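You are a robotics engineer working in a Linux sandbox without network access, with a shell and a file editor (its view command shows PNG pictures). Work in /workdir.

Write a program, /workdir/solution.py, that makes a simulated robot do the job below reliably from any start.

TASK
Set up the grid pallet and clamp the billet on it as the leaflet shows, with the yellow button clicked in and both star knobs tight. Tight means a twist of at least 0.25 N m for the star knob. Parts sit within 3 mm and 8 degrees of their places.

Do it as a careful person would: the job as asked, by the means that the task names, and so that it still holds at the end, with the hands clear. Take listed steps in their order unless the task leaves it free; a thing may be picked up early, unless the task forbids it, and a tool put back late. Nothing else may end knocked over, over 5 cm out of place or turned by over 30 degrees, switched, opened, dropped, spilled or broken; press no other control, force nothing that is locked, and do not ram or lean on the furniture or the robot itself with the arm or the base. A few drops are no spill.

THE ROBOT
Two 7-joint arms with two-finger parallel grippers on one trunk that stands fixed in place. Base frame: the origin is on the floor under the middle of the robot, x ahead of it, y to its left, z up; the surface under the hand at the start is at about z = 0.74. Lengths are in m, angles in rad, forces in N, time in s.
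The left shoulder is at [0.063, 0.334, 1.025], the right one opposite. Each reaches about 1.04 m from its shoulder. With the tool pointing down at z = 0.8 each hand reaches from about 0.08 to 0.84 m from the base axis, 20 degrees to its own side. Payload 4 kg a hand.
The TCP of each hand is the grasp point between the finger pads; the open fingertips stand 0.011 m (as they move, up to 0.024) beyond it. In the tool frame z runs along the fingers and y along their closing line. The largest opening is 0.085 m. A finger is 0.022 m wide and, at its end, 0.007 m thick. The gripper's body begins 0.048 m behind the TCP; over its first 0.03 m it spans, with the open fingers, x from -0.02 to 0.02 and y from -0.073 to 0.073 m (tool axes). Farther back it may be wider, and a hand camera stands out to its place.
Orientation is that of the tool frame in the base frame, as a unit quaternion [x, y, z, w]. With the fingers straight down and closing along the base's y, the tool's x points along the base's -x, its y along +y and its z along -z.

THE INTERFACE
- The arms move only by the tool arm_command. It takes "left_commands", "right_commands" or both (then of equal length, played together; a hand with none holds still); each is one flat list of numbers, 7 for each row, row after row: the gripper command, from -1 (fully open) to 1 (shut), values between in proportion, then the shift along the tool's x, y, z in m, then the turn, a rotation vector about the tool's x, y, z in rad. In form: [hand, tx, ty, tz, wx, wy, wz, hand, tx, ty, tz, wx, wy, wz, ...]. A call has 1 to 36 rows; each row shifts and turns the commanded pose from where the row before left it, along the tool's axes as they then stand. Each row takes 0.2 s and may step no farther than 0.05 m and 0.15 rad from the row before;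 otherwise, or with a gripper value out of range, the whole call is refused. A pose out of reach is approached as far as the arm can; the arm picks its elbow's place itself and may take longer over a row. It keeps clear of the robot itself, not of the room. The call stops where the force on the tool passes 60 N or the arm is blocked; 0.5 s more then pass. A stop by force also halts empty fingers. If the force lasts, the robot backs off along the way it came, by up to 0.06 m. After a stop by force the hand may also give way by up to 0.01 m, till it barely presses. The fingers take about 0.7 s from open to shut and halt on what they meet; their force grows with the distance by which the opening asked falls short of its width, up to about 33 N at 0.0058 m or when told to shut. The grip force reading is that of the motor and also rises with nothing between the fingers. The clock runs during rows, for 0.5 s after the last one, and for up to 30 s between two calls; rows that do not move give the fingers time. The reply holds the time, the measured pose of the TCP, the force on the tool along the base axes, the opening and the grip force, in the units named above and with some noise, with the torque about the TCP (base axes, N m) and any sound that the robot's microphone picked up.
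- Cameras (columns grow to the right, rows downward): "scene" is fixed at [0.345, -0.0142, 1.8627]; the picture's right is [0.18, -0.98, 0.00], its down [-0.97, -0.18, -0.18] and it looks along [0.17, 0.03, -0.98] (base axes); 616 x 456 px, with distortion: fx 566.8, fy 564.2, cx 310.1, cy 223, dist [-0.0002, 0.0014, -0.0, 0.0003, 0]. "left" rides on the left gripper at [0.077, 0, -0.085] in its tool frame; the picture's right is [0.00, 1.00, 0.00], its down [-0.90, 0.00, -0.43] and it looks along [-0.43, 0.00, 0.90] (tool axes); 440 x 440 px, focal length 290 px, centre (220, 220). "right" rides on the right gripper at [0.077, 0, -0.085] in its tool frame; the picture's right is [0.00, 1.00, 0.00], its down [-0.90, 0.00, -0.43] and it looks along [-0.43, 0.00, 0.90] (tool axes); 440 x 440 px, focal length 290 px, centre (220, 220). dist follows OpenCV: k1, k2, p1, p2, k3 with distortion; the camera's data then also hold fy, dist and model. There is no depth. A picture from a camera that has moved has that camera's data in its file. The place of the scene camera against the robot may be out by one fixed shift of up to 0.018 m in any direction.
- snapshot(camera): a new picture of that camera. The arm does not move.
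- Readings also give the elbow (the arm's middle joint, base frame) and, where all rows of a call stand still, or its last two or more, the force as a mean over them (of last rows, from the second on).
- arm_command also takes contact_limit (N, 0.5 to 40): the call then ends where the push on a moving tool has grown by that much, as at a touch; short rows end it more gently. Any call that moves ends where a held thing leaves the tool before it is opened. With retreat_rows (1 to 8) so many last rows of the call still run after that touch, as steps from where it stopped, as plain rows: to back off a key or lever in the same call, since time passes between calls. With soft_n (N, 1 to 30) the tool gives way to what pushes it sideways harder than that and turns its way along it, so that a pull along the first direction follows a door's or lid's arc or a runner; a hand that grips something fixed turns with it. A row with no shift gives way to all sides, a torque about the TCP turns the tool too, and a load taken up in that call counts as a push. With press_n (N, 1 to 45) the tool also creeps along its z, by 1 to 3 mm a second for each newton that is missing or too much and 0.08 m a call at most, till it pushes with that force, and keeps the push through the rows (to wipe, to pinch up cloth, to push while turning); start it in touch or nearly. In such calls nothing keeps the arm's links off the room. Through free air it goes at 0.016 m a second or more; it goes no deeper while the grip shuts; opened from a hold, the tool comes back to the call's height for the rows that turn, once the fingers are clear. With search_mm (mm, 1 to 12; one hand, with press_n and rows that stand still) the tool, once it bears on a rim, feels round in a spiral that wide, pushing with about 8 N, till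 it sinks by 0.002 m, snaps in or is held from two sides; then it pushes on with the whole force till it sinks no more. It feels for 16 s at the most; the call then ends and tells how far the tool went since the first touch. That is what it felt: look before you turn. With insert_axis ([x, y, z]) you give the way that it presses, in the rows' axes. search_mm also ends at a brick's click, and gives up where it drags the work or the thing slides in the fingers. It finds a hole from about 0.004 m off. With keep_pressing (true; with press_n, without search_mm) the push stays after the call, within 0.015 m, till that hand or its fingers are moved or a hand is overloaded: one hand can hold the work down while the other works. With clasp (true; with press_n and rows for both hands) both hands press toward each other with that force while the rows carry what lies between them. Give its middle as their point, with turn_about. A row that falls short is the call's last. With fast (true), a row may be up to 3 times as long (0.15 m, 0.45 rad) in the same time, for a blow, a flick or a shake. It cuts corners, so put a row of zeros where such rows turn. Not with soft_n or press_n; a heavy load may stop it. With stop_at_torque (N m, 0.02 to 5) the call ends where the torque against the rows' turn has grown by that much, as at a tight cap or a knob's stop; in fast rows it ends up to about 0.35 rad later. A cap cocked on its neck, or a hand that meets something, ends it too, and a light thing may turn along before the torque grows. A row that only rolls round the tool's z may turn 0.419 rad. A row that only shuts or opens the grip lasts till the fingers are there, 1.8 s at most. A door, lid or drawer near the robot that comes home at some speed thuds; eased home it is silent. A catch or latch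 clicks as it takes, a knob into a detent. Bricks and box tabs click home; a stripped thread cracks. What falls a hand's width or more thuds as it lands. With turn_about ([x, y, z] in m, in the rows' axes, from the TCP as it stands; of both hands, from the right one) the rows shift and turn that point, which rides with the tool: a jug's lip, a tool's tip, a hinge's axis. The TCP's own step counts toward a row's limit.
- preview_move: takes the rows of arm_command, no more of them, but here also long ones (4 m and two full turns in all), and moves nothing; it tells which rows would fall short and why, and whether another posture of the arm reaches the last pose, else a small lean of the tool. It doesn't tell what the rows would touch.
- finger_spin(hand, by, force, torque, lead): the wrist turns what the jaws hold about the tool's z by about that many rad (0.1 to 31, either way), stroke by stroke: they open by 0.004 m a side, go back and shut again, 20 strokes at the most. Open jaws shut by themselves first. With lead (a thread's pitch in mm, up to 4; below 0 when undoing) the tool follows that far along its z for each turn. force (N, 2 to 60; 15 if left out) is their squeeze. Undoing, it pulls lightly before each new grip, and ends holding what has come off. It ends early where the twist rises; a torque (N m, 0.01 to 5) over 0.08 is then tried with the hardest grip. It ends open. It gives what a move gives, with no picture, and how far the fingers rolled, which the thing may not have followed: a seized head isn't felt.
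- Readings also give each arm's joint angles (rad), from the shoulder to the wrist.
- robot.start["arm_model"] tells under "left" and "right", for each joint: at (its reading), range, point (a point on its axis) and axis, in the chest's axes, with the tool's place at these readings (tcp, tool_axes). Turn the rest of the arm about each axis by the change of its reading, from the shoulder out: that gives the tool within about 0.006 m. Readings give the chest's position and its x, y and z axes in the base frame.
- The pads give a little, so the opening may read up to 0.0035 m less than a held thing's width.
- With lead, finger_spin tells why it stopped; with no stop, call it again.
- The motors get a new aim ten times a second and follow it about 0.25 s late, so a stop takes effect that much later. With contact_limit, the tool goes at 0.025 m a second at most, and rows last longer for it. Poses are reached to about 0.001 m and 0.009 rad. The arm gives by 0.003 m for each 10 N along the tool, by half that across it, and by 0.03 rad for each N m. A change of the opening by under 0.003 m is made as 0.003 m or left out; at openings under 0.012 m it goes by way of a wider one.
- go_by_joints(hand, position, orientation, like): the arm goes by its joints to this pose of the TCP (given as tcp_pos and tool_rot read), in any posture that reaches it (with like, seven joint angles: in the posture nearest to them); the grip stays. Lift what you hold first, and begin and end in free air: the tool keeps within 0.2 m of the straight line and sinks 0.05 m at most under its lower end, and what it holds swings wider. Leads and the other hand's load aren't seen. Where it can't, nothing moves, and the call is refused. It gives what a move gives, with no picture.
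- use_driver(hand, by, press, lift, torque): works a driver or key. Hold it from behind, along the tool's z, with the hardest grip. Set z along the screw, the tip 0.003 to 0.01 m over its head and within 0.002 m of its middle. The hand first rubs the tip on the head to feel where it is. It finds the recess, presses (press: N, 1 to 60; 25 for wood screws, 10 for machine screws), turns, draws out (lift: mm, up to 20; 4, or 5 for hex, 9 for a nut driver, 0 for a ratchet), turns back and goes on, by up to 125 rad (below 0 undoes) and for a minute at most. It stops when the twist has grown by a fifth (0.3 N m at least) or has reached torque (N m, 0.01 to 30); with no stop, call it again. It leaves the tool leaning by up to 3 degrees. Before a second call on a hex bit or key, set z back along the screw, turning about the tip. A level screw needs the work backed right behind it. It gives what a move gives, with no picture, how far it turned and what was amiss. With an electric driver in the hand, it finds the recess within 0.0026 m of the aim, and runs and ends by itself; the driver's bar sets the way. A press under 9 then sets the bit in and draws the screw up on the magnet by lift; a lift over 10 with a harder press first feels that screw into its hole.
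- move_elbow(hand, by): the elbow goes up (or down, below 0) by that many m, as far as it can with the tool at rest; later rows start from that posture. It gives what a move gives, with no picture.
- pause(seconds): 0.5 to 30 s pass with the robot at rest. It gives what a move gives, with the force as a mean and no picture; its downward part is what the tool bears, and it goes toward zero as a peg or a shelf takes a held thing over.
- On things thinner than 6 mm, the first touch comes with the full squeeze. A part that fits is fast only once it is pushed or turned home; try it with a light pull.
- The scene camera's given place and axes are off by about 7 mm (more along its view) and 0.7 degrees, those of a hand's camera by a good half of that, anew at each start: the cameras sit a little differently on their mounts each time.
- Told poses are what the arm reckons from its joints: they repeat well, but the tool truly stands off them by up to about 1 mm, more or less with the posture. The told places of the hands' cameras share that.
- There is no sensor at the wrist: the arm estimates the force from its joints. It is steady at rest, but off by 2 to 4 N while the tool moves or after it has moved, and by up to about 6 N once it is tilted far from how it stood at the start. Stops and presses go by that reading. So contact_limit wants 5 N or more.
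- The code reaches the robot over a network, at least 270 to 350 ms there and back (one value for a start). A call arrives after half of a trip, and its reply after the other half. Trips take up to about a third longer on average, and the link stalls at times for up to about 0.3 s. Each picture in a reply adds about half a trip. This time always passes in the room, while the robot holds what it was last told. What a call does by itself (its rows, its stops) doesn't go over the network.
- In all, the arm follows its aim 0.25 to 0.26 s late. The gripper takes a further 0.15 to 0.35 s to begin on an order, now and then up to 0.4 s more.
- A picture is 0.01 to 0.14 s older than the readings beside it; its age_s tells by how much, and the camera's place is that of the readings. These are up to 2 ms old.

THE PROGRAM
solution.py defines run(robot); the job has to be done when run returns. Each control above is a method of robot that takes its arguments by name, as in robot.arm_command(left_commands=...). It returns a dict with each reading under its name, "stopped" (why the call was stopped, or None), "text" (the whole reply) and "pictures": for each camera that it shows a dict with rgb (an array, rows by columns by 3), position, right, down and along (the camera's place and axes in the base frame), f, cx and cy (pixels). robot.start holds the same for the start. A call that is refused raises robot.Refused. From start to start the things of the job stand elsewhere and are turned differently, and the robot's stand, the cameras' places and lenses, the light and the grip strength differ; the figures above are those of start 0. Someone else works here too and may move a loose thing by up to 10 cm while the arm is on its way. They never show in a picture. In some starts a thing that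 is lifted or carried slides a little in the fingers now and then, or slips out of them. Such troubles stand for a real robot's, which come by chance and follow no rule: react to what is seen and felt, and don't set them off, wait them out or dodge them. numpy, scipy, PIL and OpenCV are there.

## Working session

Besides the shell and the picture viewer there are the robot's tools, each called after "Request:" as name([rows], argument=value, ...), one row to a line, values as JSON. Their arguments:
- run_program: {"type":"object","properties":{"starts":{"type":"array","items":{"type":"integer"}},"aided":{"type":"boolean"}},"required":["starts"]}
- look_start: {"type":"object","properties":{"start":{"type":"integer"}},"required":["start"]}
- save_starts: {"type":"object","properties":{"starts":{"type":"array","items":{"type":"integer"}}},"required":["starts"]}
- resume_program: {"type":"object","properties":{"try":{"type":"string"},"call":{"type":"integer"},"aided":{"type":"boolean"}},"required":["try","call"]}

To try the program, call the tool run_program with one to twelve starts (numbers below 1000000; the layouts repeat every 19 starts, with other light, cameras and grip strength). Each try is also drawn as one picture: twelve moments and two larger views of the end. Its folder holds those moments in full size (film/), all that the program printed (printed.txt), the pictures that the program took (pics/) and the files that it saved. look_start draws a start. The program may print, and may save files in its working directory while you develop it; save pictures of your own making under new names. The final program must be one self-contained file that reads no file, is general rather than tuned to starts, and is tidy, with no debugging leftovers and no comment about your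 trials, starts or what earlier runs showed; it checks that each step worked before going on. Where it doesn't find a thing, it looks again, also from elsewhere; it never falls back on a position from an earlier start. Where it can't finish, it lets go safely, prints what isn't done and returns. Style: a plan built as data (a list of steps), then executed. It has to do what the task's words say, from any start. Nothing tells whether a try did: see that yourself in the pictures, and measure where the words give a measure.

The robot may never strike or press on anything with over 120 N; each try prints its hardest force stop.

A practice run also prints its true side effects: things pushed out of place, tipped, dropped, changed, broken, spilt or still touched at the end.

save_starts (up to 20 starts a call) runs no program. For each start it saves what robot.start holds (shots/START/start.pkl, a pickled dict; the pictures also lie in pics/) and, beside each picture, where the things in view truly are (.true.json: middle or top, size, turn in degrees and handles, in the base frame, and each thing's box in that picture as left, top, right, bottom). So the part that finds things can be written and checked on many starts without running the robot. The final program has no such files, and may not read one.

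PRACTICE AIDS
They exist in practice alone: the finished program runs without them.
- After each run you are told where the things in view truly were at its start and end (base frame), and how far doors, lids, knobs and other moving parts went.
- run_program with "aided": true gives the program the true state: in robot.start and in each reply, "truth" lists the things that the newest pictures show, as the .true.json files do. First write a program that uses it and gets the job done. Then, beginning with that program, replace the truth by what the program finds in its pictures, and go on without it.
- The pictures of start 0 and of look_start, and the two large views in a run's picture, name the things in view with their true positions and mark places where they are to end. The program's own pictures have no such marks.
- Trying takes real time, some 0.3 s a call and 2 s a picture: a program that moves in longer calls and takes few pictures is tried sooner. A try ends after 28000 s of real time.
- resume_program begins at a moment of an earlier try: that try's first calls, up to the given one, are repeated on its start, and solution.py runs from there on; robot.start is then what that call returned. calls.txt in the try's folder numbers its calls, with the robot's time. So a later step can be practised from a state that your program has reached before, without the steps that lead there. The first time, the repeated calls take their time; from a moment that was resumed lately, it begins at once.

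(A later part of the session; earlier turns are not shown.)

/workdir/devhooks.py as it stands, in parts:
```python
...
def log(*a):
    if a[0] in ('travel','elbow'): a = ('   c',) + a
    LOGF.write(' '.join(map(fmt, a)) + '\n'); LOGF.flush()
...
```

View /workdir/v/a.png

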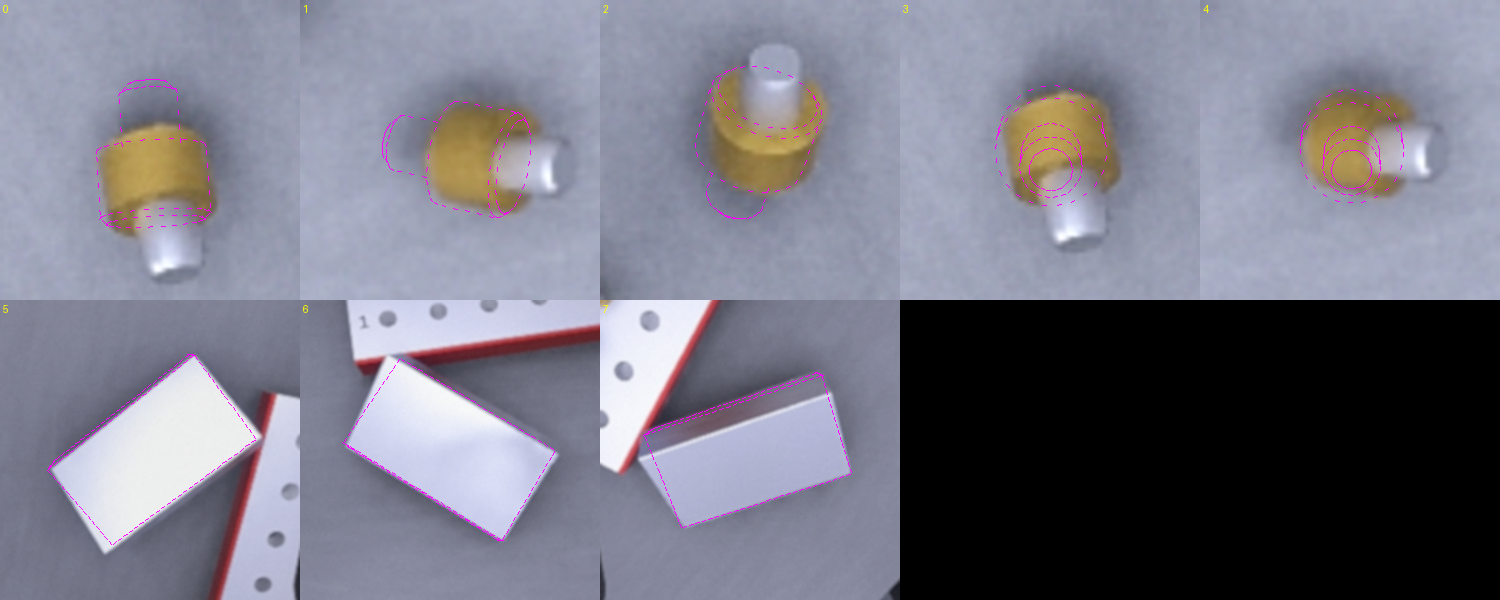

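```bash
cd /workdir; sed -n 40,175p src/b_shapes.py; python3 - <<'E'
import glob,re,numpy as np
out=[]
for f in sorted(glob.glob('runs/02[3-9]*/log.txt')+glob.glob('runs/03[0-2]*/log.txt')):
    hop=None;drop=False;L=open(f).read().split('\n')
    for i,l in enumerate(L):
        m=re.match(r'HOP c\d+ (.*?) (\w\d|the pads|C1 and E1) (left|right) (\w+) .*from \[(.*?)\].* to \[(.*?)\]',l)
        if m: hop=m;drop=False
        if l.startswith('DROP'): drop=True
        if 'MISHAP' in l and 'slipped' in l and not drop:
            s=next((x for x in L[i:] if x.startswith(('search','HOP','STEP'))),'')
            p=re.match(r'search .*?\[(.*?)\]',s)
            a,b=(np.array(hop[k].split(),float) for k in (5,6))
            p=np.array(p[1].split(),float) if p else b
            out.append('%s:%d/%d'%(hop[1].split()[-1],1000*np.linalg.norm((p-a)[:2]),1000*np.linalg.norm((p-b)[:2])))
print(' '.join(out))
E
```

```text
@dataclass
class Solid:
    """A piece of a shape: its edges for the cameras, and a convex core that hides things."""
    edges: np.ndarray
    corners: np.ndarray
    core: np.ndarray


def loft(rings, paint, spacing=2.5, inset=0.4):
    """The solid through a stack of outlines, which run anticlockwise round the stack's axis."""
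    rings = np.asarray(rings, float) * MM
    ahead = np.roll(rings, -1, axis=1)
    sides = unit(np.cross(ahead[1:] - rings[:-1], rings[1:] - ahead[:-1]))
    cap = np.broadcast_to(unit(np.cross(rings[0], ahead[0]).sum(0)), (1, *rings.shape[1:]))
    faces = np.concatenate([-cap, sides, cap])
    edges = np.r_[edge_samples(rings, ahead, faces[:-1], faces[1:], paint, spacing),
                  edge_samples(rings[:-1], rings[1:], np.roll(sides, 1, axis=1), sides, paint, spacing)]
    corners = rings.reshape(-1, 3)
    return Solid(edges, corners, hull_planes(corners) + [0, 0, 0, inset * MM])


def circle(radius, z, x=0.0, y=0.0, count=24):
    angles = np.arange(count) * 2 * np.pi / count
    radius = radius / np.cos(np.pi / count) ** 0.7
    return np.c_[x + radius * np.cos(angles), y + radius * np.sin(angles), np.full(count, z)]


def rod(radius, low, high, paint, chamfers=(0, 0), x=0.0, y=0.0):
    """An upright cylinder."""
    profile = {low + chamfers[0]: radius, high - chamfers[1]: radius,
               low: radius - chamfers[0], high: radius - chamfers[1]}
    return loft([circle(profile[z], z, x, y) for z in sorted(profile)], paint)


def extruded(profile, half_width, paint, spacing=2.5):
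    """A profile in x and z, drawn out along y."""
    return loft([[(x, y, z) for x, z in profile] for y in (half_width, -half_width)], paint, spacing)


def block(xs, ys, zs, paint, spacing=2.5):
    outline = [(xs[0], ys[0]), (xs[1], ys[0]), (xs[1], ys[1]), (xs[0], ys[1])]
    return loft([[(x, y, z) for x, y in outline] for z in zs], paint, spacing)


def hole(radius, z, paint, x=0.0, y=0.0, facing=1, count=12):
    """The rim of a hole in a level face, as edge samples."""
    rim = circle(radius * np.cos(np.pi / count) ** -0.3, z, x, y, count) * MM
    ahead = np.roll(rim, -1, axis=0)
    inward = unit(rim.mean(0) - (rim + ahead) / 2)
    return edge_samples(rim, ahead, facing * Z + 0 * rim, 0.01 * inward - facing * Z, paint, 10)


class Shape:
    """Solids, and further edges on them such as the rims of holes."""

    def __init__(self, solids, holes=()):
        self.solids = solids
        self.edges = np.concatenate([solid.edges for solid in solids] + list(holes))
        self.corners = np.concatenate([solid.corners for solid in solids] or [self.edges[:, POINT]])
        self.centre = (self.corners.min(0) + self.corners.max(0)) / 2
        self.radius = norm(self.corners - self.centre, axis=1).max()
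pad:295/0 pad:142/52 pad:1/80 pad:0/383 billet:57/128 pin:1/395 jaw:119/60 button:297/20 billet:0/180 button:193/142 clamp:195/67 clamp:1/463 post:7/171 post:2/164 pin:101/215 pad:158/314 pad:441/0 jaw:3/184 washer:190/146 pad:2/386 pad:518/0 post:195/103 post:390/0 pad:497/0 pin:204/258 clamp:2/221 clamp:118/18 washer:0/212 pin:245/203 post:188/309 pad:274/115 pad:1/137 pad:3/75 post:220/11 washer:1/165 post:1/273 button:324/3 billet:44/24 pad:63/19
```

```bash
cd /workdir; ls; wc -l src/*; cat src/c_view3.py
```

```text
base.py
build.py
cal.py
cal0.npy
cal0.py
cases.py
data.py
dbg.py
dbg2.py
det.py
dev.py
devhooks.py
dims.py
e1.py
e2.py
e3.py
e4.py
ed.py
ev.py
fd.py
fg.py
fg2.py
fv.py
gh.py
ins.py
k0.py
kin.py
lf.py
lf2.py
lf3.py
lg.sh
lint.py
lp.py
m0.py
mc.py
mcd.py
mounts.pkl
mv.py
off.py
pics
pl.py
reg.py
runs
rv.py
rv2.py
sheet.py
shots
solution.py
src
src_old1
src_old2
src_old3
src_old4
src_old5
src_old6
st.py
start0
sv.py
t1.py
t10.py
t11.py
t2.py
t3.py
t4.py
t5.py
t6.py
t7.py
t8.py
t9.py
tri.py
v
  105 src/a_geom.py
  102 src/b_shapes.py
   48 src/b_shapes2.py
  225 src/c_view.py
   31 src/c_view2.py
  300 src/c_view3.py
  121 src/d_reach.py
  166 src/d_route.py
  238 src/e_arm.py
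  640 src/f_job.py
 1976 total


# ---------------------------------------------------------------- the parts

PITCH, PEG = 30, 11         # mm: from hole to hole of the pallet, and a peg's length
PALLET_HEIGHT, FOOT_HEIGHT = 25, 3
GRID = {column + str(row + 1): np.array([(index - 3) * PITCH, (row - 2) * PITCH])
        for index, column in enumerate("ABCDEFG") for row in range(5)}
STUDS = ("B3", "F3")
UPRIGHT, FLIPPED, LYING = (0, 0), (0, 180), (0, 90)
LEVEL, PROPPED = [(0, 0)], [(0, 24), (0, -24), (24, 0), (-24, 0)]       # how a thing leans from its rest
FOUND, SURE = 0.5, 0.64     # the support of a match that counts, and of one that ends a search
# Ways to pinch a part: which of its solids, along which axis, and at what extra cost.
ENDWISE, ACROSS, FLATWISE = ([0], 0, 0.0), ([0], 1, 0.0), ([0], 2, 0.5)
PEG_HANDLES = (ACROSS, ([1], 1, 1.0), ([0, 1], 2, 1.0))


@dataclass(eq=False)
class Kind:
    """A sort of thing. Its frame has z up as it is mounted, and the origin on its seat."""
    name: str
    shape: Shape
    count: int = 1
    symmetry: int = 1                       # how many turns about z look alike; 0 for round things
    spot: tuple = ()                        # its paint, height and half width (mm) as seen from afar
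    enough: float = FOUND                   # the support with which it counts as found
    handles: tuple = (ACROSS,)
    rests: tuple = (UPRIGHT,)               # the turns (degrees about x, y) in which it can lie
    steady_rests: tuple = (UPRIGHT, LYING)  # those in which it may be put down

    @property
    def least(self):
        """The support that will do in close views; edges of a colour mislead less than grey ones."""
        return 0.45 if self.spot[0].channel == GREY else 0.39

    @property
    def spins(self):
        """The turns about z that leave it looking the same."""
        count = self.symmetry or 36
        return np.array([flat(0, 0, 0, 2 * np.pi * index / count) for index in range(count)])

    def like_pose(self, pose, like):
        """Of the poses in which it looks the same as in this one, the one most like another."""
        if self.symmetry == 0:
            return frame(turn_onto(like[:3, 2], pose[:3, 2]) @ like[:3, :3], pose[:3, 3])
        return max(pose @ self.spins, key=lambda other: np.sum(other[:3, :3] * like[:3, :3]))

    def rest_poses(self, x, y, floor, rests=None, steps=None, leans=LEVEL):
        """The ways in which it can lie at a place."""
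        steps = steps or 12 * int(np.ceil(self.shape.radius / 0.02).clip(1, 6))
        poses = []
        for rest, lean in product(rests or self.rests, leans):
            turns = np.arange(steps) * 2 * np.pi / steps
            if sum(rest) % 180 == 0:
                turns = turns[:steps // self.symmetry] if self.symmetry else [0.0]
            tilt = rot(np.radians([*lean, 0])) @ rot(np.radians([*rest, 0]))
            poses += [resting(self.shape, rot(Z * turn) @ tilt, x, y, floor) for turn in turns]
        return poses


def pegged(radius, height, paint, chamfer, peg_paint=STEEL):
    """A round head on a peg."""
    return Shape([rod(radius, 0, height, paint, (0, chamfer)), rod(4.8, -PEG, 0, peg_paint, (1.5, 0))])


def star(z):
    """The outline of a star knob."""
    angles = np.arange(48) * np.pi / 24
    radii = 17.5 + 1.5 * np.cos(6 * angles)
    return np.c_[radii * np.cos(angles), radii * np.sin(angles), np.full(48, z)]


def rack(half_length, half_width, holes):
    return Shape([block((-half_length, half_length), (-half_width, half_width), (0, 22), METAL, 5)],
                 [hole(5.5, 22, BRIGHT, x, y) for x, y in holes])


JAW_RESTS = [(-78, 0), (-34, 0), (90, 0), (180, 0), UPRIGHT]

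PALLET = Kind(
    "pallet",
    Shape([block((-112.2, 112.2), (-82.2, 82.2), (-PALLET_HEIGHT, 0), METAL, 6),
           block((-112, 112), (-85, -82.2), (-PALLET_HEIGHT, 0), RED, 6)]
          + [rod(4, 0, 70, STEEL, (0, 0), *GRID[name]) for name in STUDS],
          [hole(5.1, 0, BRIGHT, *GRID[name]) for name in GRID if name not in STUDS]),
    spot=(BRIGHT, 25, 90), enough=0.35)
LEAFLET = Kind(
    "leaflet", Shape([extruded([(0, 4), (1, 4), (162, 283), (161, 283)], 210, STEEL, 8), rod(1, 0, 4, STEEL)]),
    enough=0.45)
BIG_RACK = Kind(
    "big rack", rack(70, 46, [(x, y) for x in (-48, 0, 48) for y in (-24, 24)]),
    count=2, symmetry=2, spot=(BRIGHT, 24, 45))
SMALL_RACK = Kind("small rack", rack(50, 30, [(-30, 6), (30, 6)]), spot=(BRIGHT, 24, 45))
BILLET = Kind(
    "billet", Shape([block((-51.4, 51.4), (-29, 29), (0, 23.5), METAL, 4)]),
    symmetry=2, spot=(BRIGHT, 24, 45), handles=(ACROSS, FLATWISE), rests=[UPRIGHT, (90, 0)], steady_rests=[UPRIGHT])
JAW = Kind(
    "side jaw",
    Shape([block((-41.7, 41.7), (-9.6, 19.6), (0.3, 27.7), GREEN), block((-40, 40), (19.6, 23), (14, 27), STEEL)]
          + [rod(4.8, -PEG, 0.3, STEEL, (1.5, 0), x) for x in (-PITCH, PITCH)]),
    spot=(GREEN, 18, 30), handles=(ENDWISE, FLATWISE), rests=JAW_RESTS, steady_rests=JAW_RESTS)
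KNOB = Kind(
    "star knob",
    Shape([loft([star(7), star(21.5)], RED, inset=1.5), rod(10, 0, 7, STEEL)], [hole(4.3, 21.5, BRIGHT)]),
    count=2, symmetry=6, spot=(RED, 18, 18), rests=[UPRIGHT, FLIPPED, LYING])
PIN = Kind(
    "stop pin", pegged(7.75, 30, BLUE, 0.8),
    count=3, symmetry=0, spot=(BLUE, 24, 10), handles=PEG_HANDLES, rests=[UPRIGHT, LYING, FLIPPED])
PAD = Kind(
    "rest pad", pegged(9.0, 12, BRASS, 1.0),
    count=4, symmetry=0, spot=(YELLOW, 15, 10), handles=PEG_HANDLES, rests=[UPRIGHT, LYING, (0, 68), FLIPPED])
BUTTON = Kind(
    "button", pegged(9.8, 14.8, YELLOW, 1.0, YELLOW),
    symmetry=0, spot=(YELLOW, 15, 10), handles=PEG_HANDLES, rests=[UPRIGHT, LYING, (0, 65), FLIPPED])
POST = Kind(
    "heel post", pegged(8.8, 36, BLACK, 0.8),
    count=2, symmetry=0, spot=(BLACK, 15, 16), handles=PEG_HANDLES, rests=[UPRIGHT, LYING, FLIPPED])
STRAP = Kind(
    "strap clamp",
    Shape([extruded([(-42, 0), (34, 0), (34, 6), (21.5, 13.5), (-42, 13.5)], 12, BLACK)],
          [hole(4.9, 13.5, BRIGHT), hole(4.9, 0, BRIGHT, facing=-1)]),
    count=2, spot=(BLACK, 15, 16), handles=(ENDWISE, ACROSS, FLATWISE),
    rests=[UPRIGHT, FLIPPED, (90, 0), (-90, 0)], steady_rests=[UPRIGHT, (90, 0), (-90, 0)])
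WASHER = Kind(
    "washer", Shape([rod(10.8, 0, 8.6, METAL)], [hole(4.7, 8.6, BRIGHT), hole(4.7, 0, BRIGHT, facing=-1)]),
    count=2, symmetry=0, spot=(BLACK, 8.6, 4), rests=[UPRIGHT, LYING])

# The room that things on the pallet may take up; the room over and under the leaning leaflet, and its foot.
HEADROOM = Kind("headroom", Shape([block((-125, 125), (-100, 100), (0, 92), BRIGHT, 50)]))
SLOPE = Kind("slope", Shape([extruded([(0, 0), (162, 283), (0, 283)], 210, BRIGHT, 50)]))
NOOK = Kind("nook", Shape([extruded([(0, 0), (162, 0), (162, 283)], 210, BRIGHT, 50)]))
FOOT = Kind("foot", Shape([block((0, 190), (-210, 210), (0, FOOT_HEIGHT), BRIGHT, 50)]))

FIXTURES = (PALLET, BIG_RACK, SMALL_RACK)
FLAT_TOPS = (*FIXTURES, BILLET)
# Things are searched for in this order, so that no kind takes the place of a larger one.
KINDS = (*FLAT_TOPS, JAW, KNOB, PIN, BUTTON, PAD, STRAP, POST, WASHER)
# For some kinds: the one that looks much the same, and the lead in support that a match must have over that one.
LOOK_ALIKES = {SMALL_RACK: (BILLET, 0), BILLET: (SMALL_RACK, 0), BUTTON: (PAD, -0.09), PAD: (BUTTON, 0.09)}


@dataclass(eq=False)
class Thing:
    """Something that has been found, and where it is thought to be."""
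    kind: Kind
    pose: np.ndarray
    support: float = 1.0
    steps: tuple = ()       # those of the plan that are done with it

    @property
    def shape(self):
        return self.kind.shape

    @property
    def centre(self):
        return apply(self.pose, self.shape.centre)

    @property
    def corners(self):
        return apply(self.pose, self.shape.corners)

    @property
    def top(self):
        return apply(self.pose, self.shape.solids[0].corners)[:, 2].max()

    def holds(self, points, margin):
        """Whether any of the points lies in its body, or within the margin of it."""
        core = self.shape.solids[0].core
        return bool(((apply(inv(self.pose), points) @ core[:, :3].T + core[:, 3]).max(-1) < margin).any())


# ---------------------------------------------------------------- finding things

MAP_STEP = 2 * MM
MAP = np.stack(np.meshgrid(np.arange(0.18, 1.0, MAP_STEP), np.arange(-0.72, 0.62, MAP_STEP), [TABLE_Z],
                           indexing="ij"), -1)[:, :, 0].astype(np.float32)
DEBUG = 0  #DEV


def spots(kind, views, known):
    """Places where the views show a spot of the kind's paint and size that no known thing explains."""
    paint, height, size = kind.spot
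    see_through = () if kind in (*FLAT_TOPS, WASHER) else FLAT_TOPS
    total, count = np.zeros((2, *MAP.shape[:2]), np.float32)
    for view in views:
        explained = np.zeros((view.size, view.size), np.uint8)
        for thing in known:
            for solid in thing.shape.solids if thing.kind not in see_through else ():
                view.cover(explained, apply(thing.pose, solid.corners))
        pixels = view.pixels(apply(inv(view.camera) @ flat(0, 0, height * MM), MAP)).astype(np.float32)
        grey = view.sample(GREY, pixels)
        if paint.channel == GREY:
            value = paint.sign * np.log(grey).clip(-0.8, 0 if see_through else 0.6)
        else:
            value = view.sample(paint.channel, pixels) / (grey + 0.3)
        usable = np.isfinite(value) & (cv2.remap(explained, pixels, None, cv2.INTER_NEAREST) == 0)
        total += np.where(usable, value, 0)
        count += usable
    mean, seen = total / np.maximum(count, 1), (count > 0).astype(np.float32)

    def average(width):
        sigma = width * MM / MAP_STEP
        return cv2.GaussianBlur(mean, (0, 0), sigma) / (cv2.GaussianBlur(seen, (0, 0), sigma) + 0.2)

    strength = average(size / 2) - (average(1.4 * size) if size < 20 else 0)
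    peaks = (strength > 0.04) & (strength == cv2.dilate(strength, np.ones((7, 7))))
    return MAP[peaks][np.argsort(-strength[peaks])] + Z * height * MM


def next_spot(kind, views, known, tried, spacing):
    """The strongest spot on the table that lies apart from those tried, or None."""
    for point in spots(kind, views, known):
        offset = point - known[0].centre if known else np.zeros(3)
        if -0.29 < offset[0] < 0.45 and abs(offset[1]) < 0.59:
            if all(norm(point - old) > spacing for old in tried):
                return point
    return None


def best_views(point, views):
    """The views that show a point, the closest and most central first."""
    def awkwardness(view):
        local = apply(inv(view.camera), point)
        return norm(local) ** 3 / local[2] ** 2
    return sorted((view for view in views if view.shows(point)), key=awkwardness)[:6]


def floors_near(kind, point, known):
    """The heights on which a thing may lie near a point: the table's, then the tops and holes of other things."""
    bases = [thing for thing in known if thing.kind in (*FLAT_TOPS, STRAP, WASHER)]
    bases += [Thing(FOOT, thing.pose) for thing in known if thing.kind is LEAFLET]
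    reach, depths = max(0.02, 0.7 * kind.shape.radius), (0, kind.shape.corners[:, 2].min().clip(None, 0))
    tops = [base.top for base in bases if kind not in FIXTURES and base.holds(np.r_[point[:2], base.top], reach)]
    return sorted({TABLE_Z} | {max(TABLE_Z, round(top + depth, 3)) for top, depth in product(tops, depths)})


def is_phantom(kind, pose, views, known):
    """Whether a match lies within known things, mostly behind them, or is one of them seen a second time."""
    middle, eyes = apply(pose, kind.shape.solids[0].corners.mean(0)), [view.camera[:3, 3] for view in views]
    twins = [other for other in known if other.kind in (kind, *LOOK_ALIKES.get(kind, ())[:1])]
    in_line = [any(hidden(middle + [0.03 * unit(middle - eye)], eye, twin.shape, twin.pose) for twin in twins)
               for eye in eyes]
    seen, whole = (sum(len(Contour(view, kind.shape, pose, others)) for view in views) for others in (known, ()))
    return any(other.holds(middle, 0.002) for other in known) or seen < 0.4 * whole or np.mean(in_line) > 0.5


def recognise(kind, point, views, known, radius=None):
    """The thing of this kind that best explains the views near a point: lying on something, or leaning on it."""
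    views, floors = best_views(point, views), floors_near(kind, point, known)
    radius = radius or 0.55 * kind.shape.radius + 0.006
    best = Match(flat(*point), 0.0, -np.inf)
    for floor in floors:
        if views and best.support < SURE:
            match = search(kind.shape, kind.rest_poses(*point[:2], floor), views, radius, known)
            if 0.35 < match.support < FOUND and len(views) > 1 and kind not in FIXTURES:
                leaning = fit(kind.shape, match.pose, views, FREE, others=known)
                match = leaning if leaning.support > match.support + 0.12 else match
            if DEBUG: print(kind.name,point,floor,len(views),apply(match.pose,kind.shape.centre),round(match.pose[2,2],2),round(match.support,2),round(match.evidence))  #DEV
            if match.evidence > best.evidence and not is_phantom(kind, match.pose, views, known):
                best = match
    for floor in floors[:-1]:
        if len(views) > 1 and 0.25 < best.support < SURE:
            match = search(kind.shape, kind.rest_poses(*point[:2], floor, leans=PROPPED), views, radius, known, FREE)
            if DEBUG: print('  lean',floor,apply(match.pose,kind.shape.centre),match.pose[2,:3].round(2),round(match.support,2),round(match.evidence))  #DEV
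            if match.support > max(best.support, kind.least) + 0.12 and not is_phantom(kind, match.pose, views, known):
                best = match
    return Thing(kind, best.pose, best.support)


def lacking(kind, known):
    return kind.count - sum(thing.kind is kind for thing in known)


def is_mistaken(thing, views, known):
    """Whether what was taken for this thing is rather a look-alike that hasn't been found yet."""
    other, lead = LOOK_ALIKES.get(thing.kind, (None, 0))
    if other is None or not lacking(other, known):
        return False
    return thing.support < recognise(other, thing.centre, views, known, 0.008).support + lead


def find_missing(kind, views, known, enough=None):
    """Adds to the known things those of a kind that are lacking and that the views show."""
    count, tried, found = lacking(kind, known), [], []
    while len(tried) < 3 * count + 10 and sum(thing.support > SURE for thing in found) < count:
        point = next_spot(kind, views, known + found, tried, 0.008)
        if point is None:
            break
        tried.append(point)
        thing = recognise(kind, point, views, known + found)
        if thing.support > (enough or kind.enough) and not is_mistaken(thing, views, known + found):
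            found.append(thing)
    known += sorted(found, key=lambda thing: -thing.support)[:count]


def best_leaflet(views, pallet):
    """The best match for the leaflet, which stands somewhere behind the pallet and faces the robot."""
    poses = [pose for pose in LEAFLET.rest_poses(*(pallet.centre + 0.3 * X)[:2], TABLE_Z) if pose[0, 0] > 0.9]
    match = search(LEAFLET.shape, poses, views, 0.25, [pallet])
    return Thing(LEAFLET, match.pose, match.support)
```

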